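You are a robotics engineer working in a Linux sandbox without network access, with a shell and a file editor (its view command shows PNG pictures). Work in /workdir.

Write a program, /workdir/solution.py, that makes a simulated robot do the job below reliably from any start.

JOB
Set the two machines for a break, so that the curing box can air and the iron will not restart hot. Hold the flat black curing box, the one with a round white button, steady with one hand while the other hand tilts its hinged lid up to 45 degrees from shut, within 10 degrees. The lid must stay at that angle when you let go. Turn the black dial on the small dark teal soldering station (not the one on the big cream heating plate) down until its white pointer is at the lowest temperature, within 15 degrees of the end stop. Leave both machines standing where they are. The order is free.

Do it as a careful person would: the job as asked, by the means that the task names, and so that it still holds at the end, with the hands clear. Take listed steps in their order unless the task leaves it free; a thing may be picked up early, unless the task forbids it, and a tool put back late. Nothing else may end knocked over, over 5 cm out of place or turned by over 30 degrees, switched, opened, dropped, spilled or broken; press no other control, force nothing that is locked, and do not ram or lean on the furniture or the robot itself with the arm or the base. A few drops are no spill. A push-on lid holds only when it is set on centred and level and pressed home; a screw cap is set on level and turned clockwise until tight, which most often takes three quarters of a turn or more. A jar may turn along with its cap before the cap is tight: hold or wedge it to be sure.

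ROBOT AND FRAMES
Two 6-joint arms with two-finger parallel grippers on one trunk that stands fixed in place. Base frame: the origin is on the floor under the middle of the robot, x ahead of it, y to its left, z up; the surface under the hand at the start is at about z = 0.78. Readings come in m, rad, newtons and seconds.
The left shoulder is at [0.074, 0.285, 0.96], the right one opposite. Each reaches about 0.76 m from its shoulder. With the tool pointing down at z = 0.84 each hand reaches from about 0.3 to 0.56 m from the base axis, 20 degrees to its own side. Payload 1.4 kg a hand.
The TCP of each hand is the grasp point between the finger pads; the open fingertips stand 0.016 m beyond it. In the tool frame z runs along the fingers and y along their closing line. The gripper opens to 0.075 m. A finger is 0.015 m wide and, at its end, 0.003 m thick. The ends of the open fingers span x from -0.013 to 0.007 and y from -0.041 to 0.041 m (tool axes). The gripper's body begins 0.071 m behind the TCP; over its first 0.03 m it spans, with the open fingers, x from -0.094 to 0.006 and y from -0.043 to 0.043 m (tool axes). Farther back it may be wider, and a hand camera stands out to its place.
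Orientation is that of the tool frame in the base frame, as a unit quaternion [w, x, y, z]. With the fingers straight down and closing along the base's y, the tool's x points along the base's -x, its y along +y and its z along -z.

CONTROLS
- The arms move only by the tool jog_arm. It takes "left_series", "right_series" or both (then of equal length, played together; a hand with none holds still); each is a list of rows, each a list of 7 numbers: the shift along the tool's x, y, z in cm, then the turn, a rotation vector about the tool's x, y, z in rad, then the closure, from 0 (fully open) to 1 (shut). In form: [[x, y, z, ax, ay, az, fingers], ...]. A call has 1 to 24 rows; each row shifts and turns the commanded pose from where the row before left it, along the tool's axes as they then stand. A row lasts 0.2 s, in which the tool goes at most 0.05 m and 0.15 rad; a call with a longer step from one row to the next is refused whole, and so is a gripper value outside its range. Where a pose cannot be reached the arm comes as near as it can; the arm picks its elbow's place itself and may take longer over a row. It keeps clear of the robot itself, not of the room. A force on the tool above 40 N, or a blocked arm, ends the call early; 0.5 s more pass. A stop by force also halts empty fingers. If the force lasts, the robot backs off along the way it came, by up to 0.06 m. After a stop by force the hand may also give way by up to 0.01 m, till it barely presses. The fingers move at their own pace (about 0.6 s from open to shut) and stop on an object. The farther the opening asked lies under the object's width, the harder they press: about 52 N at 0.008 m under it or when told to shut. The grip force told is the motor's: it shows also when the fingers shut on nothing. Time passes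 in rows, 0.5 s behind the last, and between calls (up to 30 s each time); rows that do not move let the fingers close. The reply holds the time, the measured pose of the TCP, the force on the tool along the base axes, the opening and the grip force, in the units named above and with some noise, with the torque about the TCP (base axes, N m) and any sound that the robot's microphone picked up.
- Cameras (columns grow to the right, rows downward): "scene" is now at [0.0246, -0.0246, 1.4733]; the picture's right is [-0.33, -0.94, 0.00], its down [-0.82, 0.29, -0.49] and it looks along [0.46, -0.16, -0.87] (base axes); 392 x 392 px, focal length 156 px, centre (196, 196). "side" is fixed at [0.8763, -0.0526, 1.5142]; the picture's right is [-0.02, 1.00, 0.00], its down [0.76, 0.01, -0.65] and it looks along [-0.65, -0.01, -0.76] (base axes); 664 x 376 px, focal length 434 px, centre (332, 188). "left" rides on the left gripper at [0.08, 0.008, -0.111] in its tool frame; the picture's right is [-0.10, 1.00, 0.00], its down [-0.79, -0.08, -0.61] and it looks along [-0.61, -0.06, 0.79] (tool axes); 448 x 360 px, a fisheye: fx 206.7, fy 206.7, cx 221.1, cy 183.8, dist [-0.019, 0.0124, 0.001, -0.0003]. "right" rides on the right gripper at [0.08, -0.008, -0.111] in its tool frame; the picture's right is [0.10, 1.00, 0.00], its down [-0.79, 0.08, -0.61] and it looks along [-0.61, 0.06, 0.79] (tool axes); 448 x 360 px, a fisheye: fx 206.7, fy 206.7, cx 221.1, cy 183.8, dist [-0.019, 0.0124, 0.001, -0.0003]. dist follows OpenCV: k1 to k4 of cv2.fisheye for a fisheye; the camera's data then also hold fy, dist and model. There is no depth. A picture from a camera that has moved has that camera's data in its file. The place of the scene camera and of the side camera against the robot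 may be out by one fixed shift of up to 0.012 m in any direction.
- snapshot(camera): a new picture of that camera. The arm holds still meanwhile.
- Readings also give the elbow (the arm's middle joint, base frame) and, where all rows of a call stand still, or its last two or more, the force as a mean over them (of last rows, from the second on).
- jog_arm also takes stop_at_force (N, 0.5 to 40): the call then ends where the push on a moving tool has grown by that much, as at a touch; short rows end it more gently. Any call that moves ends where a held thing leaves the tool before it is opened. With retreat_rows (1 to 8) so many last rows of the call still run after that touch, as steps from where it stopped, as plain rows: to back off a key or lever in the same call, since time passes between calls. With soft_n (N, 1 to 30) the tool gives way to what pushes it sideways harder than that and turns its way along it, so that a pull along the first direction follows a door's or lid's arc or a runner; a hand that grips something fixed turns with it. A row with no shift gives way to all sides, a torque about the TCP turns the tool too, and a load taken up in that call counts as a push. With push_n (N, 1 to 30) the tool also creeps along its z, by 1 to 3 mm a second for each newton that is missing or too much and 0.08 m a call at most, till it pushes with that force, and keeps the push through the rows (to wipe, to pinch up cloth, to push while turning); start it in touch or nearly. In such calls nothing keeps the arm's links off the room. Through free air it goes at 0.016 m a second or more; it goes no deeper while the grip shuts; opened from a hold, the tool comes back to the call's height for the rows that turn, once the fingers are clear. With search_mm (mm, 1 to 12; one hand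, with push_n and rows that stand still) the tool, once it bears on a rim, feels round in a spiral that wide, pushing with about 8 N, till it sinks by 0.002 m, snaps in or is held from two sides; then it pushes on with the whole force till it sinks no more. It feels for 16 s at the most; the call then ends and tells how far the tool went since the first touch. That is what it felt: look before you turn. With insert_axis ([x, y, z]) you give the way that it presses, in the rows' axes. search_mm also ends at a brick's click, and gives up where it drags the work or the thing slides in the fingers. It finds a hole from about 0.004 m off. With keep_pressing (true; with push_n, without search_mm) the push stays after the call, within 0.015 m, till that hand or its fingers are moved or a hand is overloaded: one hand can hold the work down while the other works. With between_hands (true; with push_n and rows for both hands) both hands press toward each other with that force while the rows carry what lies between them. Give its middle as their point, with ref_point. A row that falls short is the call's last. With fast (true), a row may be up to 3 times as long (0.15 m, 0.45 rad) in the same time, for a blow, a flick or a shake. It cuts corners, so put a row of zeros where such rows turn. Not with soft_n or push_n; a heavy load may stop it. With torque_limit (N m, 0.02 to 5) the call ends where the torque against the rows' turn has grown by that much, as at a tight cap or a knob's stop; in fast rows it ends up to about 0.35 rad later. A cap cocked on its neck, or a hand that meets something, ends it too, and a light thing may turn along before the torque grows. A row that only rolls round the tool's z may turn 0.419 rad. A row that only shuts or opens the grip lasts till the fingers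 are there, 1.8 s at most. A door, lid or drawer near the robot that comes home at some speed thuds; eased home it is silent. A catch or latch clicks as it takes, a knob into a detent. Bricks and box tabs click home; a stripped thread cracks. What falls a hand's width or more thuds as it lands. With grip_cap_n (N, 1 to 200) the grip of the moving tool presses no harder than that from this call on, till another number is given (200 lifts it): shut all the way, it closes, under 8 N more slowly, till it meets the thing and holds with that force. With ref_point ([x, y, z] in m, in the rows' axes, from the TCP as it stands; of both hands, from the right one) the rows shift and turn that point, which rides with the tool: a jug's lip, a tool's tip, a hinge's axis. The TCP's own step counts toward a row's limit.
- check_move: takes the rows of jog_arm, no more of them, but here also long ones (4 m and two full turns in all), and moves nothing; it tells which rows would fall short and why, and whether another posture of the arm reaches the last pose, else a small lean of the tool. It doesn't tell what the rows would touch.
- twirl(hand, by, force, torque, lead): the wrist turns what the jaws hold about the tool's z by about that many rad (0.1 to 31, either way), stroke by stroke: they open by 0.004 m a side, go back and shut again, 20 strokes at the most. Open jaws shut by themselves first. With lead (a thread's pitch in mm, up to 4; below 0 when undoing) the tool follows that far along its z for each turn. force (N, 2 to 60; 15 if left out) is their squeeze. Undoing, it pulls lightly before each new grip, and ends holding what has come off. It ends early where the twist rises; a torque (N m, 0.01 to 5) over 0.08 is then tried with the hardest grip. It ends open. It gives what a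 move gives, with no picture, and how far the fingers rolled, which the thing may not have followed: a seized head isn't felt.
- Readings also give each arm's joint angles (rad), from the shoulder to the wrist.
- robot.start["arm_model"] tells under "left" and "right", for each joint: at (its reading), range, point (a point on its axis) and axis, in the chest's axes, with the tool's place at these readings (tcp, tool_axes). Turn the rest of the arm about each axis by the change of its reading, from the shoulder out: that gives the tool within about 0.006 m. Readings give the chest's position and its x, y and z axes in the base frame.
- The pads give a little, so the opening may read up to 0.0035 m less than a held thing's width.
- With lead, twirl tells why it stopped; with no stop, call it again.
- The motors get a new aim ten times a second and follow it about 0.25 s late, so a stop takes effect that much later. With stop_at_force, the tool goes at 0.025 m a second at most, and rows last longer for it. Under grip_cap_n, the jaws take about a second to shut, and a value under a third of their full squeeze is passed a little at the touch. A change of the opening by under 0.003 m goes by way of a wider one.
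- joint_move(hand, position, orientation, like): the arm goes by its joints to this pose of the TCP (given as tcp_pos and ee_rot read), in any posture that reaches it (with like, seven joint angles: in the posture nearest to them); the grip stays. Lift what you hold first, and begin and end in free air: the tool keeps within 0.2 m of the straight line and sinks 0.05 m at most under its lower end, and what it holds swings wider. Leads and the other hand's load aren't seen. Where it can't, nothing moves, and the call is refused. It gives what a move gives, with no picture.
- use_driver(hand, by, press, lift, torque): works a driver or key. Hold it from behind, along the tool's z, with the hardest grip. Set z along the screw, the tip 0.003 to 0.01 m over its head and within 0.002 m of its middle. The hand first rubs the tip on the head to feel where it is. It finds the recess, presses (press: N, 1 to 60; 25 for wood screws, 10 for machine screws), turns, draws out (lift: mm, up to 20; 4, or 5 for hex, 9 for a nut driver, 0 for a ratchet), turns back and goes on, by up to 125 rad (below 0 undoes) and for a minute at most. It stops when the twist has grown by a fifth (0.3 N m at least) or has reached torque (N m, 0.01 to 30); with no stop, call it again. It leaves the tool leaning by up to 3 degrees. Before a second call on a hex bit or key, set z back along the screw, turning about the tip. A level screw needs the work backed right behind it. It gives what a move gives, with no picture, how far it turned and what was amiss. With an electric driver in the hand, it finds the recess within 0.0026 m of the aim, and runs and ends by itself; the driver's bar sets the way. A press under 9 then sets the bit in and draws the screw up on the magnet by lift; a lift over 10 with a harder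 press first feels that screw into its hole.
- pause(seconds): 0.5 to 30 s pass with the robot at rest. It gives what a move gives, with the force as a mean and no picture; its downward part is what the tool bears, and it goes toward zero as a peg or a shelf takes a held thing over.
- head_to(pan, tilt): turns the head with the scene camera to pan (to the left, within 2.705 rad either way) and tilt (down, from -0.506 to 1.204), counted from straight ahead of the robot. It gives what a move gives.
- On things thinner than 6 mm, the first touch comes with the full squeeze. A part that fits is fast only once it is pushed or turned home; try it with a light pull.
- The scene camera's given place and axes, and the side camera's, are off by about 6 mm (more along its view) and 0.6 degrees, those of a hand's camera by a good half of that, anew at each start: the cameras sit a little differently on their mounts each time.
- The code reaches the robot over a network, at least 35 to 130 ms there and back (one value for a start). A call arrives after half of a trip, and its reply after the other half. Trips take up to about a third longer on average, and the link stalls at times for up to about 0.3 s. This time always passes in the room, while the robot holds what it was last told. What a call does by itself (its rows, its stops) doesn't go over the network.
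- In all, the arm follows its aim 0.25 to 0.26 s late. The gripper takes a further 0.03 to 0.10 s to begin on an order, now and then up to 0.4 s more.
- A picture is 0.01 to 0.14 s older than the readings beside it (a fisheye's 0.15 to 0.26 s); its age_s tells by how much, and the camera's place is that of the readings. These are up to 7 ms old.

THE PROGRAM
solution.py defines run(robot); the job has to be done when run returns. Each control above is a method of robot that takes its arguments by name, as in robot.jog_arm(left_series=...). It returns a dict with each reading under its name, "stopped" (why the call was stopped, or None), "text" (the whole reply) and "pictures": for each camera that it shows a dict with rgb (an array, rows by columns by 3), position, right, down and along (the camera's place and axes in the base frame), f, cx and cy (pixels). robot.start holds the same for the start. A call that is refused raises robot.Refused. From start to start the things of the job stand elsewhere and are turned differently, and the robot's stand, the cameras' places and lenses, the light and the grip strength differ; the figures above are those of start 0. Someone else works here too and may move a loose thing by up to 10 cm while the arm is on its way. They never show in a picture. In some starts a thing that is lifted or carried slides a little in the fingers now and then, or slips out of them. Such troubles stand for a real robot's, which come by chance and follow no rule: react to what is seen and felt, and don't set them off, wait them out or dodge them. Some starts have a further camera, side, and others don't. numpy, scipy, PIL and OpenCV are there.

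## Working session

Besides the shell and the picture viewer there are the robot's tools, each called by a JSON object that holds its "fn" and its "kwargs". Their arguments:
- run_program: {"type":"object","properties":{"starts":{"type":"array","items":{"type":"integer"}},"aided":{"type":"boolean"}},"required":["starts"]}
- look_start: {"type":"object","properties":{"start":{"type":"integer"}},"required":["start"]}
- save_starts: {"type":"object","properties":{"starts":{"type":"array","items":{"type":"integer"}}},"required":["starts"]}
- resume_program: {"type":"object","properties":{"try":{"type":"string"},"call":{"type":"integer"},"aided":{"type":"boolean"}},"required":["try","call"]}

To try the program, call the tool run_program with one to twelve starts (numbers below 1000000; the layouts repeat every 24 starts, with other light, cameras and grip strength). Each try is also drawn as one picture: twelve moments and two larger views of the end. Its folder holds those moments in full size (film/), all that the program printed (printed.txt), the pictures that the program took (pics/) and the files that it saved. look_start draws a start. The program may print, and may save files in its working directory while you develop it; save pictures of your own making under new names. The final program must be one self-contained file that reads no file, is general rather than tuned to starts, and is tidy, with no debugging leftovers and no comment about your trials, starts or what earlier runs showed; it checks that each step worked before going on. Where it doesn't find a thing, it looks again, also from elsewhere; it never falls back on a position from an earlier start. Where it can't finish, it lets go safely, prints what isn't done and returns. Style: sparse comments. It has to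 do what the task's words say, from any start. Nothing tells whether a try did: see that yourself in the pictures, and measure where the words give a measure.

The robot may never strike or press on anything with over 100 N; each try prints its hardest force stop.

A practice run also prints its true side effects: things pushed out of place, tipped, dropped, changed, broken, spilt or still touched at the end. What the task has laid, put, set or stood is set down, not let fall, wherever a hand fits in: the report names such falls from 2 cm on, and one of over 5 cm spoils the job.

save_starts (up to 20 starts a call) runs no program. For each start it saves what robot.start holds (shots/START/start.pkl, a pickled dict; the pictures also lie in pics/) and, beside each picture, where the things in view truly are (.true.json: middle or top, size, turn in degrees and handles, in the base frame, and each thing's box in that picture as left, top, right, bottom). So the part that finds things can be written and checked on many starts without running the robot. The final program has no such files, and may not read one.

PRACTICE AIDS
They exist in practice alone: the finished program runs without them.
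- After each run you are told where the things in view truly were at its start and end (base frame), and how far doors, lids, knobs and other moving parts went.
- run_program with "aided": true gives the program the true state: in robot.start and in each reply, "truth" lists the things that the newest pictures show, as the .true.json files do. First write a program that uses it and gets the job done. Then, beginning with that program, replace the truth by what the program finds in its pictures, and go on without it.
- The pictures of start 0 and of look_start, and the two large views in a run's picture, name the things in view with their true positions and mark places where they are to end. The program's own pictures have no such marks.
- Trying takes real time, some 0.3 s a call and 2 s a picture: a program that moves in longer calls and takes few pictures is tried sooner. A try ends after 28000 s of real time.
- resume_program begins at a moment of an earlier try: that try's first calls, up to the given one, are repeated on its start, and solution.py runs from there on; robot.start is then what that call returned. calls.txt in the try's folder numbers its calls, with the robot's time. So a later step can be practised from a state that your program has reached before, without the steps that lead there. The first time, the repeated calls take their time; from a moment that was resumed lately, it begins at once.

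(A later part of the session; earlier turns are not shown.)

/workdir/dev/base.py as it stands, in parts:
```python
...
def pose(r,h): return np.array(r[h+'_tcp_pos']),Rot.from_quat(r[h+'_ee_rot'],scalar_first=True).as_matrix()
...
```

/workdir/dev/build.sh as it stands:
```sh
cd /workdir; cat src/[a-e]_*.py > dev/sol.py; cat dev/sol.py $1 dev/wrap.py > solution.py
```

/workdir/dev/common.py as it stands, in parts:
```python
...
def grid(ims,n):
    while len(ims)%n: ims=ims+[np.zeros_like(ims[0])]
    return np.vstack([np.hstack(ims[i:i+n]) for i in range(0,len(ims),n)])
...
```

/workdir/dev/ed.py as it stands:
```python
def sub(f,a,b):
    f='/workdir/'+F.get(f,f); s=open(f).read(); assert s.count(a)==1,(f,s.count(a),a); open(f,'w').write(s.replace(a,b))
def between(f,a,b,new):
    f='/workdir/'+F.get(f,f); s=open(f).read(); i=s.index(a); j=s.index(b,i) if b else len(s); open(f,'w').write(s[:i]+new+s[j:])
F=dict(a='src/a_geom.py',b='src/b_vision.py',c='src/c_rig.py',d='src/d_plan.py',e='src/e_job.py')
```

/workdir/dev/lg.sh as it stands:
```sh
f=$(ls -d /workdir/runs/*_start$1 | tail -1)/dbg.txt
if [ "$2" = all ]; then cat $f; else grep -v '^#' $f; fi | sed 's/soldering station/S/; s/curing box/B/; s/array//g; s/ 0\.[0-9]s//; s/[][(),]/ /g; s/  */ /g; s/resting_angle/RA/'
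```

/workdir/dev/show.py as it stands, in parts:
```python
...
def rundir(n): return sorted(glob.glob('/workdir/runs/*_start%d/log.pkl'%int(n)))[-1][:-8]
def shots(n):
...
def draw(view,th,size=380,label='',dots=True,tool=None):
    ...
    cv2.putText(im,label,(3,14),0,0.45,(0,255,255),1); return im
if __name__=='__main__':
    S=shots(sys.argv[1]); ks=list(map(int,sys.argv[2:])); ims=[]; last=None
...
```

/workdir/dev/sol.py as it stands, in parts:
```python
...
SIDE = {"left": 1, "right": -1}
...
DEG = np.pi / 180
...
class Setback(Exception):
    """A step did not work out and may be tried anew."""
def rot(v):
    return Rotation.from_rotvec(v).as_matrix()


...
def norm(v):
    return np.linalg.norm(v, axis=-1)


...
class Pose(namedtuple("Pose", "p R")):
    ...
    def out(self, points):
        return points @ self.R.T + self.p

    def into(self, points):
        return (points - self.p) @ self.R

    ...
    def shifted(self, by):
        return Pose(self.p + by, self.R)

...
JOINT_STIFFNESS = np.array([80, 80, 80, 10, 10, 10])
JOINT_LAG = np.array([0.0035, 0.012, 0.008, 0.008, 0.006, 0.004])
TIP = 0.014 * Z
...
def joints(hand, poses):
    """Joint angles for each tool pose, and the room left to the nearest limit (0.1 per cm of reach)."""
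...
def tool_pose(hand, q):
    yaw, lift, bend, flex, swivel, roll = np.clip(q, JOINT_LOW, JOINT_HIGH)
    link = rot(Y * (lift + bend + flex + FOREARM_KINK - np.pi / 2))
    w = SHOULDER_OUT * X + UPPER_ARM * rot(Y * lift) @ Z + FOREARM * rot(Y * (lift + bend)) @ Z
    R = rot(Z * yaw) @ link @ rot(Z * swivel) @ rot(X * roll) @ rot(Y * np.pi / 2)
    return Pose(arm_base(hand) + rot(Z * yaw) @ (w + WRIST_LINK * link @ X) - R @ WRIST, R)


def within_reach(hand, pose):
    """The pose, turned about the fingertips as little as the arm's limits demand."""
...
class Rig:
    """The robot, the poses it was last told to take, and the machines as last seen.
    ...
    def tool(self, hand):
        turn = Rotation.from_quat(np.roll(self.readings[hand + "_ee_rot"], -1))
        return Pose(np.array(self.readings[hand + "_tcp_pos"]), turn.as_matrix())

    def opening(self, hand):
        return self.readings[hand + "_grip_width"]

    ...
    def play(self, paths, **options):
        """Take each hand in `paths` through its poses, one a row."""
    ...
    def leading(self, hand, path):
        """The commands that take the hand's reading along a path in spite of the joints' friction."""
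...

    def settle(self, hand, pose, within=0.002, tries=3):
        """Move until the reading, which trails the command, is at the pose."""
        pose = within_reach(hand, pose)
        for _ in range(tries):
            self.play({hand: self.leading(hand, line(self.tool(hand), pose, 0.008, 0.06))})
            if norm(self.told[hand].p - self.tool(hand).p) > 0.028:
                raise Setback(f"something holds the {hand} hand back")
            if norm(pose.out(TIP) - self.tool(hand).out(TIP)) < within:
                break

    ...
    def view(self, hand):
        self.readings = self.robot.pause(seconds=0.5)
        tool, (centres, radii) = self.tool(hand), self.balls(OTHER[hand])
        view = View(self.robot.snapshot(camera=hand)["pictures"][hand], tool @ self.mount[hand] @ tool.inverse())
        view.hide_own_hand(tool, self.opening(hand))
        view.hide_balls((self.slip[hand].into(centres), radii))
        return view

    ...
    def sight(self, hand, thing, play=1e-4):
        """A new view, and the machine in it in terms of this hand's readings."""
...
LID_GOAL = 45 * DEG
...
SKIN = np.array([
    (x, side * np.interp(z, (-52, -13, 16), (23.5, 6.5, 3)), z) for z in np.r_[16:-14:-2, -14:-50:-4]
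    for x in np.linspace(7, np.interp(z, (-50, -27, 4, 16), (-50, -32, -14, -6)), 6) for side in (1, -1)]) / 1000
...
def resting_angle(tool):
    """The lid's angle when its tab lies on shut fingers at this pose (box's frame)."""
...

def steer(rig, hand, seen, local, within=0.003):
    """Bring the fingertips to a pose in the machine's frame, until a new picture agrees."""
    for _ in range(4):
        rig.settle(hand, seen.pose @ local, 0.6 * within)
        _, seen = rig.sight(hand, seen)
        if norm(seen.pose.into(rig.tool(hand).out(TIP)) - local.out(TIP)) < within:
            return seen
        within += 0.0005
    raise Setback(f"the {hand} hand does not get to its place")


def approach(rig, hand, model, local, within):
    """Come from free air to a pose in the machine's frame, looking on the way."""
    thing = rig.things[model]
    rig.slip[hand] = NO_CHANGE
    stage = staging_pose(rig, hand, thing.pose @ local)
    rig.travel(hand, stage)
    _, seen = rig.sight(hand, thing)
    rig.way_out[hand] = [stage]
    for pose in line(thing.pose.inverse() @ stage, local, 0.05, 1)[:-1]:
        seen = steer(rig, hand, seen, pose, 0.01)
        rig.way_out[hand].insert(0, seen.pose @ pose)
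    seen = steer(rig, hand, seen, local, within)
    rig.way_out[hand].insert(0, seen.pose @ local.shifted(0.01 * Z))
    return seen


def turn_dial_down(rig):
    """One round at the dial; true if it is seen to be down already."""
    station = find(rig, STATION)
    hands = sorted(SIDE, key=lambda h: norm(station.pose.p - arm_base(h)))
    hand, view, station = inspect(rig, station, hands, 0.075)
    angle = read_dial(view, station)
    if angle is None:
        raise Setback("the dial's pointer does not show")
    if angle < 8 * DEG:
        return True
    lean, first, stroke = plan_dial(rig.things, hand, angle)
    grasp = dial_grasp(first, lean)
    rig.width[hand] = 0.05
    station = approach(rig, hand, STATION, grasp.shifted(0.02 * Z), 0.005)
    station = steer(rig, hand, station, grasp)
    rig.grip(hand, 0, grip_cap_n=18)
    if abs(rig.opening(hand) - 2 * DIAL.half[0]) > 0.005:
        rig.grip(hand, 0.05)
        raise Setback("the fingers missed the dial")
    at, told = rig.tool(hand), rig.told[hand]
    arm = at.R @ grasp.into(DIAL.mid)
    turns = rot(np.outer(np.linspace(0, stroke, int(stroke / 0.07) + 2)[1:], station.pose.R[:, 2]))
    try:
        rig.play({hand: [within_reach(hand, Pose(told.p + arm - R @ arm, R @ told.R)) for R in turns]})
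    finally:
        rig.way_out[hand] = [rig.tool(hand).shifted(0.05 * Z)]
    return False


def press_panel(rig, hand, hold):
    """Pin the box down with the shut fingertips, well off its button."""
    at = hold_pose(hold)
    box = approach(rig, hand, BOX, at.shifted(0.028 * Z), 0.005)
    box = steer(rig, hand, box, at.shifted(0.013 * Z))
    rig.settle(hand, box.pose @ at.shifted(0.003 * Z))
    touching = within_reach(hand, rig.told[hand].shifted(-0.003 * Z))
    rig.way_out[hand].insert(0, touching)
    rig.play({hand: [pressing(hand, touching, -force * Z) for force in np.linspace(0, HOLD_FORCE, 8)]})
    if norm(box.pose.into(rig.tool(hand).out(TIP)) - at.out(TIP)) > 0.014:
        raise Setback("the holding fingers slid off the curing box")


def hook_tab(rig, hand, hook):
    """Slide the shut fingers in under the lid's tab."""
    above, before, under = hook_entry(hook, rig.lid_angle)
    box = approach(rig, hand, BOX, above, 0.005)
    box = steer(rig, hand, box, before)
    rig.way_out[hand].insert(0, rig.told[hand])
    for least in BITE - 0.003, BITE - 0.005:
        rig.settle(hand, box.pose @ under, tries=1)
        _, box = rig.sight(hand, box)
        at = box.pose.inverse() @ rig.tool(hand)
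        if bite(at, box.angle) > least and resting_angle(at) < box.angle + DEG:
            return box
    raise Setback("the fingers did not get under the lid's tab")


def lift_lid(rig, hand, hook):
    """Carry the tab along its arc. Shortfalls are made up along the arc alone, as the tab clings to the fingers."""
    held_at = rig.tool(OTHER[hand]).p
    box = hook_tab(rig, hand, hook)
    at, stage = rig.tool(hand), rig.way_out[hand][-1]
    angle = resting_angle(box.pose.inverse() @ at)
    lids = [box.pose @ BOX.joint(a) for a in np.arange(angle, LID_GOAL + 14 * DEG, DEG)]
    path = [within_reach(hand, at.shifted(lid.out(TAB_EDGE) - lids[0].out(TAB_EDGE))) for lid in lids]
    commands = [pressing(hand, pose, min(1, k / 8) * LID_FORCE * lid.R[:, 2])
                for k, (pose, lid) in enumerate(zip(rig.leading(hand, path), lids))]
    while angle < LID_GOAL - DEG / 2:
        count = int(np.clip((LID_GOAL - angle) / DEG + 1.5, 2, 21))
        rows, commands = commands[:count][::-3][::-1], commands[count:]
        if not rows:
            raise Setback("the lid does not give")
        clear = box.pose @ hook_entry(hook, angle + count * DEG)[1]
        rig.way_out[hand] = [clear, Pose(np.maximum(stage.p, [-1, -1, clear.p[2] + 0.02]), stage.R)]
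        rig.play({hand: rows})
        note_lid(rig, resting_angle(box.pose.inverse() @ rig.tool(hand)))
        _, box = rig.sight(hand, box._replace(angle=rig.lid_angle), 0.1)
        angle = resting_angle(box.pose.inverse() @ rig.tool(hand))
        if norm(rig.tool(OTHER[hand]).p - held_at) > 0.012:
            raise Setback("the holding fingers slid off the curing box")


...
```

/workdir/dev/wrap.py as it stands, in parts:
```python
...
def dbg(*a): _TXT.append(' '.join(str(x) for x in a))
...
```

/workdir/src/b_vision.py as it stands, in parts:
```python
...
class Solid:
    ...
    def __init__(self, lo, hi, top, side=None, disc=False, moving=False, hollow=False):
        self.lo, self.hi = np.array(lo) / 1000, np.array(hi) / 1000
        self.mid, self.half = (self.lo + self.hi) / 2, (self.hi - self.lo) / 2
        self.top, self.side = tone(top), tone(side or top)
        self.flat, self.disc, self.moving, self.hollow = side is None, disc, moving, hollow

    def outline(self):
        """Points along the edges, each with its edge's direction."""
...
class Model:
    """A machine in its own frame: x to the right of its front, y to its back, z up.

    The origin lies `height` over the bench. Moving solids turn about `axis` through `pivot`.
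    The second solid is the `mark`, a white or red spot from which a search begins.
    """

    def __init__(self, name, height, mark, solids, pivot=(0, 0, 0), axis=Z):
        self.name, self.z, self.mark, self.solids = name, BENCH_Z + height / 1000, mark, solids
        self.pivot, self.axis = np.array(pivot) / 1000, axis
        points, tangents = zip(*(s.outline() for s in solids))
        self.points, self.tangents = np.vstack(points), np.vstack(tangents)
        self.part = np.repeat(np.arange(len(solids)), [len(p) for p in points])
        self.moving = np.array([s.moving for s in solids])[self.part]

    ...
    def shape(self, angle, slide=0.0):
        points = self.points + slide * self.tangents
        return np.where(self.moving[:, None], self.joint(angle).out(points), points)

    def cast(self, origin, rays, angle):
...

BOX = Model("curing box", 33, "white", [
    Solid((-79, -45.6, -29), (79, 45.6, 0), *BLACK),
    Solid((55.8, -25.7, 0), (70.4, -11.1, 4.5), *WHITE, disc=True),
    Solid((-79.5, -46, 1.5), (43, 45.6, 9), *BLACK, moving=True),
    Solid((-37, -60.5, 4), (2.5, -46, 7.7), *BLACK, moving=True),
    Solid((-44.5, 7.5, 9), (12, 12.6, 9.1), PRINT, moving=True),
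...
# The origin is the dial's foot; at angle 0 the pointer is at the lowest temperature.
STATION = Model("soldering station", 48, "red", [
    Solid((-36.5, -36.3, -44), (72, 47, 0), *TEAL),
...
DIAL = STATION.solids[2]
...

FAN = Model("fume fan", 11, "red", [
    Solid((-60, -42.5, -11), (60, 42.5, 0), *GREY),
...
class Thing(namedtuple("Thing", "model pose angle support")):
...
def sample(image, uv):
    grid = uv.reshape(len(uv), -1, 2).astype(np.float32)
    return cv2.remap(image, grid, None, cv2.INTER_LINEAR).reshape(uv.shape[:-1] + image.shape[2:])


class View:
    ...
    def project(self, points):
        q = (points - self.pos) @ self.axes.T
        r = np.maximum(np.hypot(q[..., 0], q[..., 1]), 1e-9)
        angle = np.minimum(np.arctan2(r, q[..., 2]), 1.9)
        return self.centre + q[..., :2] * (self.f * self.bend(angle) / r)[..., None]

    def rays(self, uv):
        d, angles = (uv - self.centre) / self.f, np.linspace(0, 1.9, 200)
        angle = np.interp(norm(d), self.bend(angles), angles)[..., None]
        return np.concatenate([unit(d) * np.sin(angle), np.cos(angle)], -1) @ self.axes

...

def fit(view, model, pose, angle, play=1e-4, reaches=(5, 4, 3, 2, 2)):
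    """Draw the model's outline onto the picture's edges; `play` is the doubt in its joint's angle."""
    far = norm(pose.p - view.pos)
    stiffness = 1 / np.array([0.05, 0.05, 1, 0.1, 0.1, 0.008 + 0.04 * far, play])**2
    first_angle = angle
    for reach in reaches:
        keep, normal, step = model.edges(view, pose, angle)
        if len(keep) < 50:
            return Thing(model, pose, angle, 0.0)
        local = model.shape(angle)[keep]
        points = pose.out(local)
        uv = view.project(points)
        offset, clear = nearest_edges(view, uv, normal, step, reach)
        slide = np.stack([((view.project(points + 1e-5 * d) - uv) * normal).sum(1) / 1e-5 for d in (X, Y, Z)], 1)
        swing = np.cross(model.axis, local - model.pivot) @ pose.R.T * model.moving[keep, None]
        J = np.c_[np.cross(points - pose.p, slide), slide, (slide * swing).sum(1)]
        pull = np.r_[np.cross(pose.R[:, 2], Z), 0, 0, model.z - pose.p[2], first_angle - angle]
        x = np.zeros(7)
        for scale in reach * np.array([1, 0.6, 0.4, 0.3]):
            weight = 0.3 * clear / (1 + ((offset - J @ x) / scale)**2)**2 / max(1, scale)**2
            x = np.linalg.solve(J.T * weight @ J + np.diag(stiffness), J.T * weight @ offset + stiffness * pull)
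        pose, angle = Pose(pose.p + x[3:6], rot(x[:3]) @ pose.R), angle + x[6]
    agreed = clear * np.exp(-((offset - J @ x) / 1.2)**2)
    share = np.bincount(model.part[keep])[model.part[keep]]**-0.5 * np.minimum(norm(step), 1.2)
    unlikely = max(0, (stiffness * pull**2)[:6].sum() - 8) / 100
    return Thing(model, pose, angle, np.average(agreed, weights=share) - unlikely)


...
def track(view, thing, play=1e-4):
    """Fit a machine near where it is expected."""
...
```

```bash
cd /workdir/dev && python - <<'E'
from ed import *
sub('b','''    The second solid is the `mark`, a white or red spot from which a search begins.
''','''    The second solid is the `mark`, a white or red spot from which a search begins, and
    `plain` is the least share of the faces that shows no pattern.
''')
sub('b','def __init__(self, name, height, mark, solids, pivot','def __init__(self, name, height, mark, plain, solids, pivot')
sub('b','self.pivot, self.axis = np.array(pivot) / 1000, axis','self.plain, self.pivot, self.axis = plain, np.array(pivot) / 1000, axis')
sub('b','33, "white", [','33, "white", 0.55, [')
sub('b','48, "red", [','48, "red", 0.55, [')
sub('b','11, "red", [','11, "red", 0.25, [')
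sub('b','def fit(view,','''def plainness(view, model, pose, angle, outline):
    """The share of the model's faces on which the picture shows no pattern."""
    (left, top), (right, bottom) = outline.min(0), outline.max(0)
    uv = np.mgrid[left:right:20j, top:bottom:20j].T.reshape(-1, 1, 2) + list(product((-2, 2), repeat=2))
    depth, colour = model.cast(pose.into(view.pos), view.rays(uv.reshape(-1, 2)) @ pose.R, angle)
    on_face = (depth.reshape(-1, 4) < sample(view.free, uv)).all(1) & (np.ptp(colour[:, 0].reshape(-1, 4), 1) == 0)
    return np.sum(on_face & (np.ptp(sample(view.image, uv), 1).mean(1) < 0.25)) / max(1, on_face.sum())


def fit(view,''')
sub('b','''    return Thing(model, pose, angle, np.average(agreed, weights=share) - unlikely)''','''    patterned = 0.5 * max(0, model.plain - plainness(view, model, pose, angle, uv))
    return Thing(model, pose, angle, np.average(agreed, weights=share) - unlikely - patterned)''')
E
bash build.sh; cat > refit.py <<'E'
from show import *
R=[]
for n in map(int,sys.argv[1:]):
    for d in shots(n):
        if d['seen']: t=track(d['view'],d['ask'],d['play']); R.append((t.support,n,d,t))
R.sort(key=lambda r:r[0]); print(np.percentile([r[0] for r in R],[0,10,50,90]))
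cv2.imwrite('out/a.png',grid([draw(d['view'],t,label=f"{n}/{d['k']}") for _,n,d,t in R[:24:3]],4))
E
python refit.py 24 51 59
```

```text
[0.451 0.528 0.64  0.76 ]
```

View /workdir/dev/out/a.png

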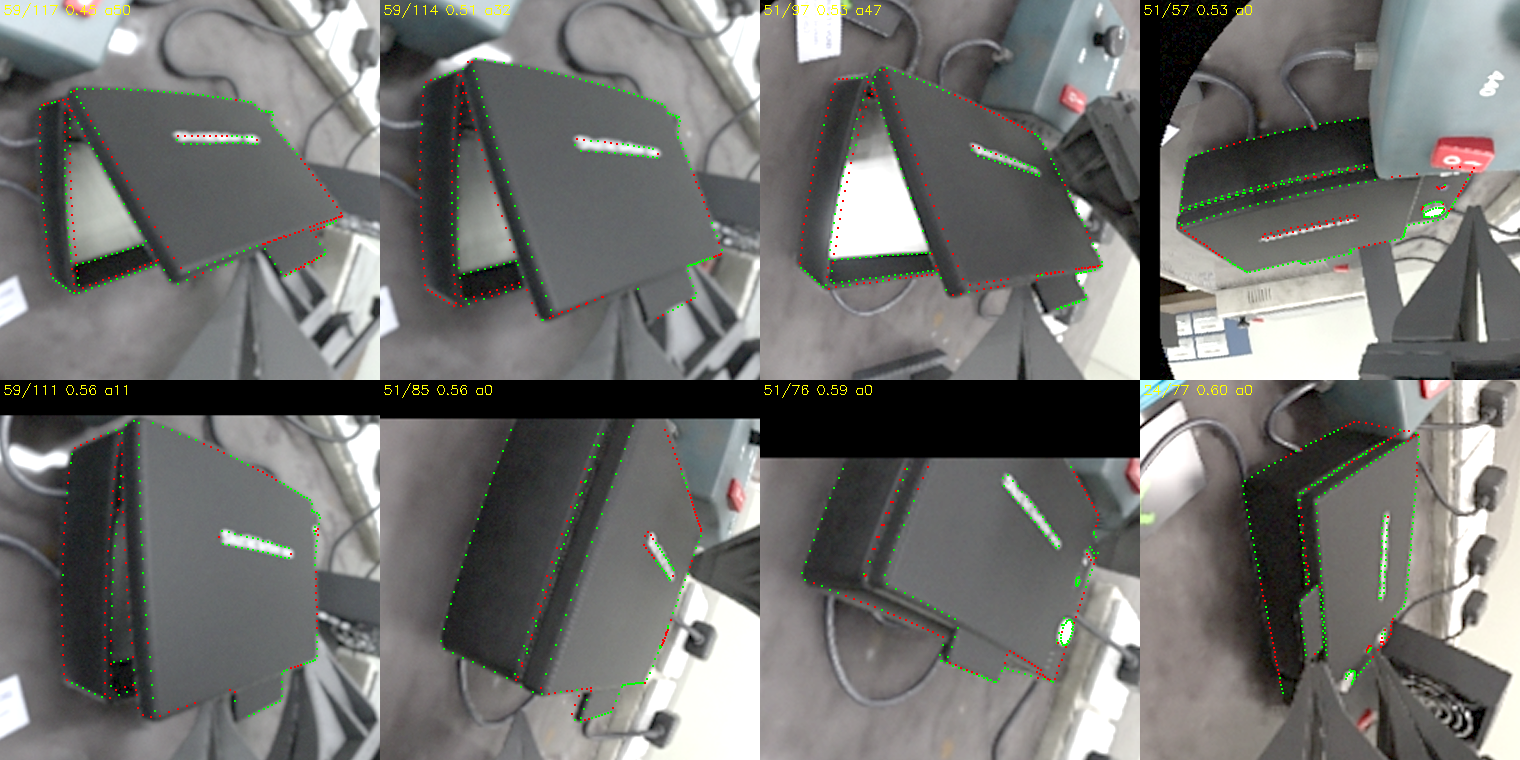

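```bash
cd /workdir/dev && cat > tipview.py <<'E'
from show import *
def tipview(d,t,label,k=5,size=380):
    v=d['view']; c=v.project(d['tool'].out(TIP))+[0,8]
    im=cv2.warpAffine(v.rgb,np.c_[np.eye(2)*k,size/2-k*c],(size,size),flags=cv2.INTER_CUBIC); im=np.clip(400*(im/255.)**.55,0,255).astype(np.uint8)[:,:,::-1].copy()
    def dots(P,col):
        for p in v.project(P): cv2.circle(im,tuple(np.round((p-c)*k+size/2).astype(int)),1,col,-1)
    dots(d['tool'].out(SKIN[SKIN[:,0]>.0069]),(0,255,255)); dots(d['tool'].out(SKIN[:12]),(0,128,255))
    dots(t.pose.out(BOX.shape(t.angle)[BOX.part==3]),(0,255,0)); P=BOX.points; dots(t.pose.out(BOX.shape(t.angle)[(BOX.part==2)&(P[:,1]<-.0459)]),(255,100,0)); dots(t.pose.out(P[(BOX.part==0)&(P[:,1]<-.0455)&(P[:,2]>-1e-4)]),(255,0,255))
    cv2.putText(im,label+' a%.0f '%(t.angle/DEG)+str((t.pose.into(d['tool'].out(TIP))*1000).round()),(3,14),0,.45,(0,255,255),1); return im
if __name__=='__main__':
    ims=[]
    for a in sys.argv[1:]:
        n,*ks=map(int,a.split(','))
        for d in shots(n):
            if d['k'] in ks: ims.append(tipview(d,track(d['view'],d['ask'],d['play']),f"{n}/{d['k']}"))
    cv2.imwrite('out/a.png',grid(ims,4))
E
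python tipview.py 59,100,108,111,114 51,79,88,91,94 24,80,87,90,93; bash lg.sh 51 | tail -22
```

```text
 #66 SEE l B 0.75 0.561 -0.048 0.813 d 1.5 2.4 -0.1 -0.1 -0.1 0.5 ang 0.0 tcp 67.8 29.3 23.5 
 #69 SEE l B 0.74 0.561 -0.048 0.814 d 0.1 0.3 0.6 -0.1 -0.2 0. ang 0.0 tcp 70.3 29.8 19. 
 staging_pose 0. -0.025 0.025 
 #76 SEE r B 0.54 0.57 -0.042 0.808 d 6.4 11. -5.1 -0.8 1.8 -2. ang 0.0 tcp -40. -112.3 44.3 
 #79 SEE r B 0.64 0.569 -0.043 0.809 d -1.9 -0.5 1.2 -1.7 -0.1 -0.6 ang 0.0 tcp -33.1 -73.5 12.3 
 #82 SEE r B 0.62 0.569 -0.044 0.81 d 0.4 -1.2 0.5 -0.2 0. 0. ang 0.0 tcp -39.8 -72.5 12. 
 #85 SEE r B 0.62 0.568 -0.045 0.811 d -0.8 -1. 1.5 2.2 0.7 0.9 ang 0.0 tcp -38.2 -72.6 -14.1 
 #88 SEE r B 0.67 0.566 -0.042 0.811 d -1.7 3.1 -0.1 -0.4 0. -0.3 ang 0.0 tcp -26.1 -56.5 -19.3 
 RA -4.1 'bite' 10.9 
 RA -4.1 'bite' 10.9 
 RA 15.2 'bite' 12.2 
 #91 SEE r B 0.60 0.569 -0.043 0.81 d 2.1 -1. -1.2 -0.3 -1.6 -0.3 ang 15.5 tcp -27.9 -53.5 19.1 
 RA 16.3 'bite' 11.8 
 RA 36.6 'bite' 12.5 
 #94 SEE r B 0.58 0.568 -0.043 0.809 d -0.9 -0.8 -0.6 0.9 0.1 -0.1 ang 37.3 tcp -27.3 -36.4 53.2 
 RA 38.4 'bite' 13.3 
 RA 49.1 'bite' 13.9 
 #97 SEE r B 0.51 0.567 -0.044 0.809 d -1. -0.2 -0.3 0.4 -0.3 0.4 ang 48.7 tcp -25. -24.5 68.8 
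 RA 50.1 'bite' 14.8 
 #106 SEE l B 0.63 0.561 -0.049 0.809 d -3.3 4.3 -4.1 0.2 2.9 -1.1 ang 45.0 tcp -54.1 30.7 122.4 
 inspect 'curi' 0.562 -0.05 -1 0.63 'sold' 0.619 0.081 -92 0.69 'fume' 0.572 -0.247 -92 0.61 
 read_lid 45.9 0.63 
```

View /workdir/dev/out/a.png

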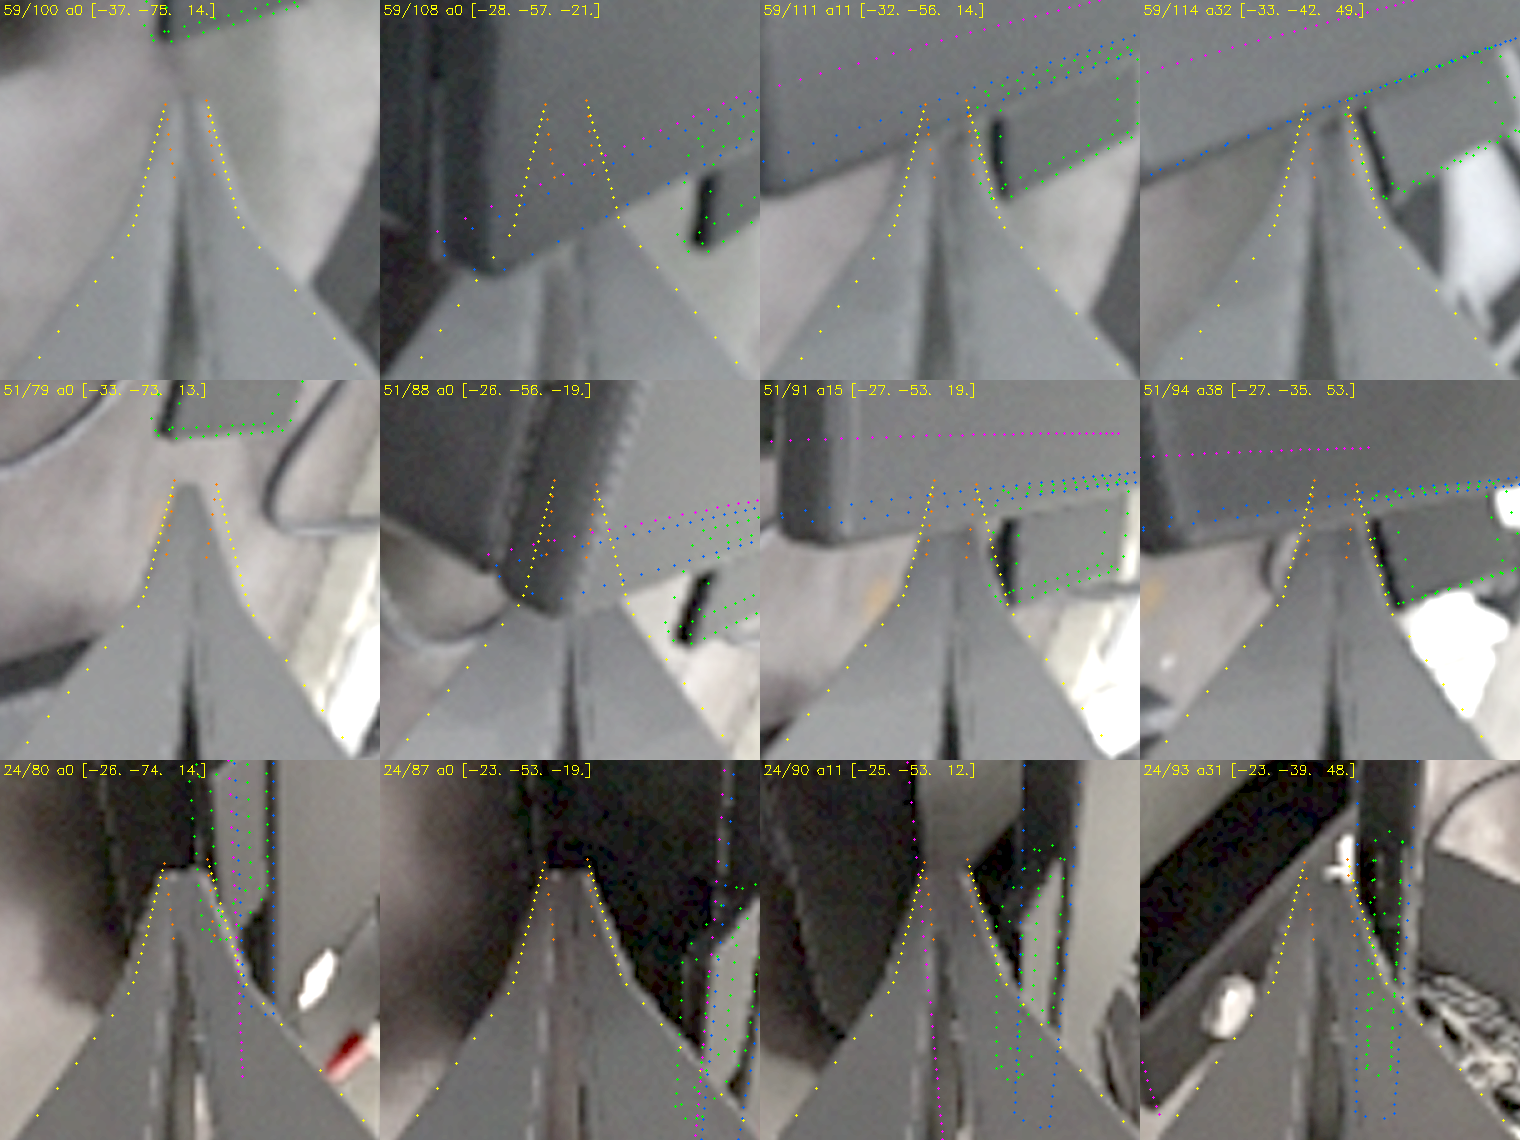

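```bash
cd /workdir/dev && cat > t2.py <<'E'
from show import *
from scipy.optimize import least_squares
def series(n):
    L=pickle.load(open(rundir(n)+'/log.pkl','rb'))
    class R: start=L[0][2]
    g=Rig(R); out={h:[] for h in SIDE}; k=0
    for name,kw,r in L[1:]:
        if r is None: continue
        k+=1; before={h:g.tool(h) for h in SIDE}
        if 'left_tcp_pos' in r: g.readings=r
        if name!='jog_arm': continue
        for h in SIDE:
            if h+'_series' in kw:
                P=[g.told[h]]
                for row in kw[h+'_series']: P.append(P[-1]@Pose(np.array(row[:3])/100,rot(row[3:6])))
                g.told[h]=P[-1]; q=joints(h,[before[h],g.tool(h)])[0]
                out[h].append((k,joints(h,P)[0],q[0],q[1],norm(P[-1].p-g.tool(h).p)<.012 and norm(P[0].p-before[h].p)<.012 and len(P)<=6 and not .01<g.opening(h)<.03))
    return out
def errs(o,h,lag,soft):
    s=np.zeros(6); E=[]
    for k,qc,a,b,ok in o:
        s0=s
        for st in np.diff(qc,axis=0): s=np.clip(s+st*soft,-lag,lag)
        if ok: pred=a+qc[-1]-qc[0]-(s-s0); E.append(np.r_[b-pred,tool_pose(h,b).out(TIP)-tool_pose(h,pred).out(TIP)])
    return np.array(E)
if __name__=='__main__':
  for n in map(int,sys.argv[1:]):
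    S=series(n)
    for h in SIDE:
        r=least_squares(lambda x:errs(S[h],h,x[:6]/1000,x[6])[:,:6].ravel()*1000,np.r_[JOINT_LAG*1000,.9],loss='soft_l1')
        e=errs(S[h],h,r.x[:6]/1000,r.x[6]); e0=errs(S[h],h,JOINT_LAG,1)
        print(n,h[0],len(e),r.x.round(1),'rms',(1000*e.std(0)).round(1),'now',(1000*e0.std(0)[6:]).round(1))
E
python t2.py 24 51 59 35
```

```text
24 l 17 [ 2.8 10.6  7.9  5.8  6.9  2.8  0.7] rms [2.3 5.6 8.1 9.4 3.  3.3 1.2 0.9 1.9] now [1.2 1.1 1.6]
24 r 18 [ 3.8 11.3  6.3  4.   4.6  3.3  0.9] rms [1.8 5.6 4.2 6.6 3.1 3.2 2.4 0.6 4. ] now [2.8 0.7 4.3]
51 l 24 [ 2.3 11.6  3.6  3.3  3.8  6.2  0.8] rms [ 2.2 12.3 19.5 12.5  3.4  2.1  1.3  1.   3.8] now [2.3 1.1 4. ]
51 r 9 [3.9 8.9 5.5 5.7 7.5 2.8 1.1] rms [2.4 4.5 5.8 4.6 4.4 2.3 1.1 1.1 1.1] now [1.2 1.1 1.2]
59 l 24 [ 3.2 11.8  7.4  1.7  5.4  3.1  0.9] rms [2.8 4.4 9.2 9.  5.4 3.9 1.3 1.1 2.2] now [1.6 1.4 1.9]
59 r 16 [ 3.8  8.4  6.2 10.5  4.8  4.2  1. ] rms [2.1 4.9 4.5 6.7 4.1 3.5 1.5 0.9 2.3] now [1.1 0.6 2.4]
35 l 20 [ 3.  11.6  7.1  7.3  4.7  4.2  0.8] rms [ 2.6  2.5  9.5 10.7  5.   2.1  0.7  1.7  2.4] now [0.7 1.7 2.6]
35 r 20 [ 4.4 11.   9.5  7.3  6.   4.2  0.7] rms [1.4 6.1 6.9 8.8 3.2 4.1 1.8 0.8 3.7] now [2.2 0.7 4.1]
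```

```bash
cd /workdir/dev && python - <<'E'
from ed import *
sub('a','[0.0035, 0.012, 0.008, 0.008, 0.006, 0.004]','[3.3, 10.5, 6.5, 5.5, 5, 3.5]) / 1000#')
sub('a','/ 1000#)','/ 1000')
sub('c','def settle(self, hand, pose, within=0.002, tries=3):','def settle(self, hand, pose, within=np.inf):')
sub('c','        for _ in range(tries):','        for _ in range(3):')
sub('c','if norm(pose.out(TIP) - self.tool(hand).out(TIP)) < within:','if norm((pose.out(TIP) - self.tool(hand).out(TIP)) / within) < 1:')
between('e','def steer(','def approach','''def steer(rig, hand, seen, local, within):
    """Bring the fingertips to a pose in the machine's frame, until a new picture agrees."""
    for leeway in 1, 1.15, 1.3, 1.45, 1.6:
        rig.settle(hand, seen.pose @ local, 0.8 * within)
        _, seen = rig.sight(hand, seen)
        if norm((seen.pose.into(rig.tool(hand).out(TIP)) - local.out(TIP)) / within) < leeway:
            return seen
    raise Setback(f"the {hand} hand does not get to its place")


''')
sub('e','def approach(rig, hand, model, local, within):','def approach(rig, hand, model, local):')
sub('e','seen = steer(rig, hand, seen, local, within)','seen = steer(rig, hand, seen, local, 0.007)')
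sub('e','grasp.shifted(0.02 * Z), 0.005)','grasp.shifted(0.02 * Z))')
sub('e','station = steer(rig, hand, station, grasp)','station = steer(rig, hand, station, grasp, 0.0035)')
between('e','    at, told = rig.tool(hand), rig.told[hand]','    finally:','''    at = rig.tool(hand)
    arm = at.R @ (at.into(station.pose.out(DIAL.mid)) * [1, 0, 1])
    turns = rot(np.outer(np.linspace(0, stroke, int(stroke / 0.07) + 2)[1:], station.pose.R[:, 2]))
    try:
        rig.play({hand: rig.leading(hand, [within_reach(hand, Pose(at.p + arm - R @ arm, R @ at.R)) for R in turns])})
''')
sub('e','at.shifted(0.028 * Z), 0.005)','at.shifted(0.03 * Z))')
sub('e','at.shifted(0.013 * Z))','at.shifted(0.014 * Z), np.array([0.003, 0.003, 0.008]))')
sub('e','BOX, above, 0.005)','BOX, above)')
sub('e','box, before)','box, before, 0.005)')
sub('e','box.pose @ under, tries=1)','box.pose @ under)')
sub('e','np.clip((LID_GOAL - angle) / DEG + 1.5, 2, 21)','np.clip(0.6 * (LID_GOAL - angle) / DEG + 2, 2, 21)')
sub('e','while angle < LID_GOAL - DEG / 2:','while angle < LID_GOAL:')
E
bash build.sh; cat > res.py <<'E'
import sys,re,glob
for n in sys.argv[1:]:
    t=open(sorted(glob.glob('/workdir/runs/*_start%s/dbg.txt'%n))[-1]).read()
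    ra=re.findall(r"SEE.*\n.*resting_angle.*\((.*), 'bite', (.*)\)",t)
    sup=[float(x) for x in re.findall(r'SEE . \w+ \w+ ([\d.]+)',t)]
    print(n,'sees',len(sup),'min',min(sup),'dial',*re.findall(r'read_dial \S+ (.*)',t),'| RA',*['%.0f/%.0f'%(float(a),float(b)) for a,b in ra],'| lid',*re.findall(r'read_lid \S+ \((.*),',t),'|','; '.join(re.findall(r'SETBACK (.*)',t)))
E
```

```text
(no output)
```

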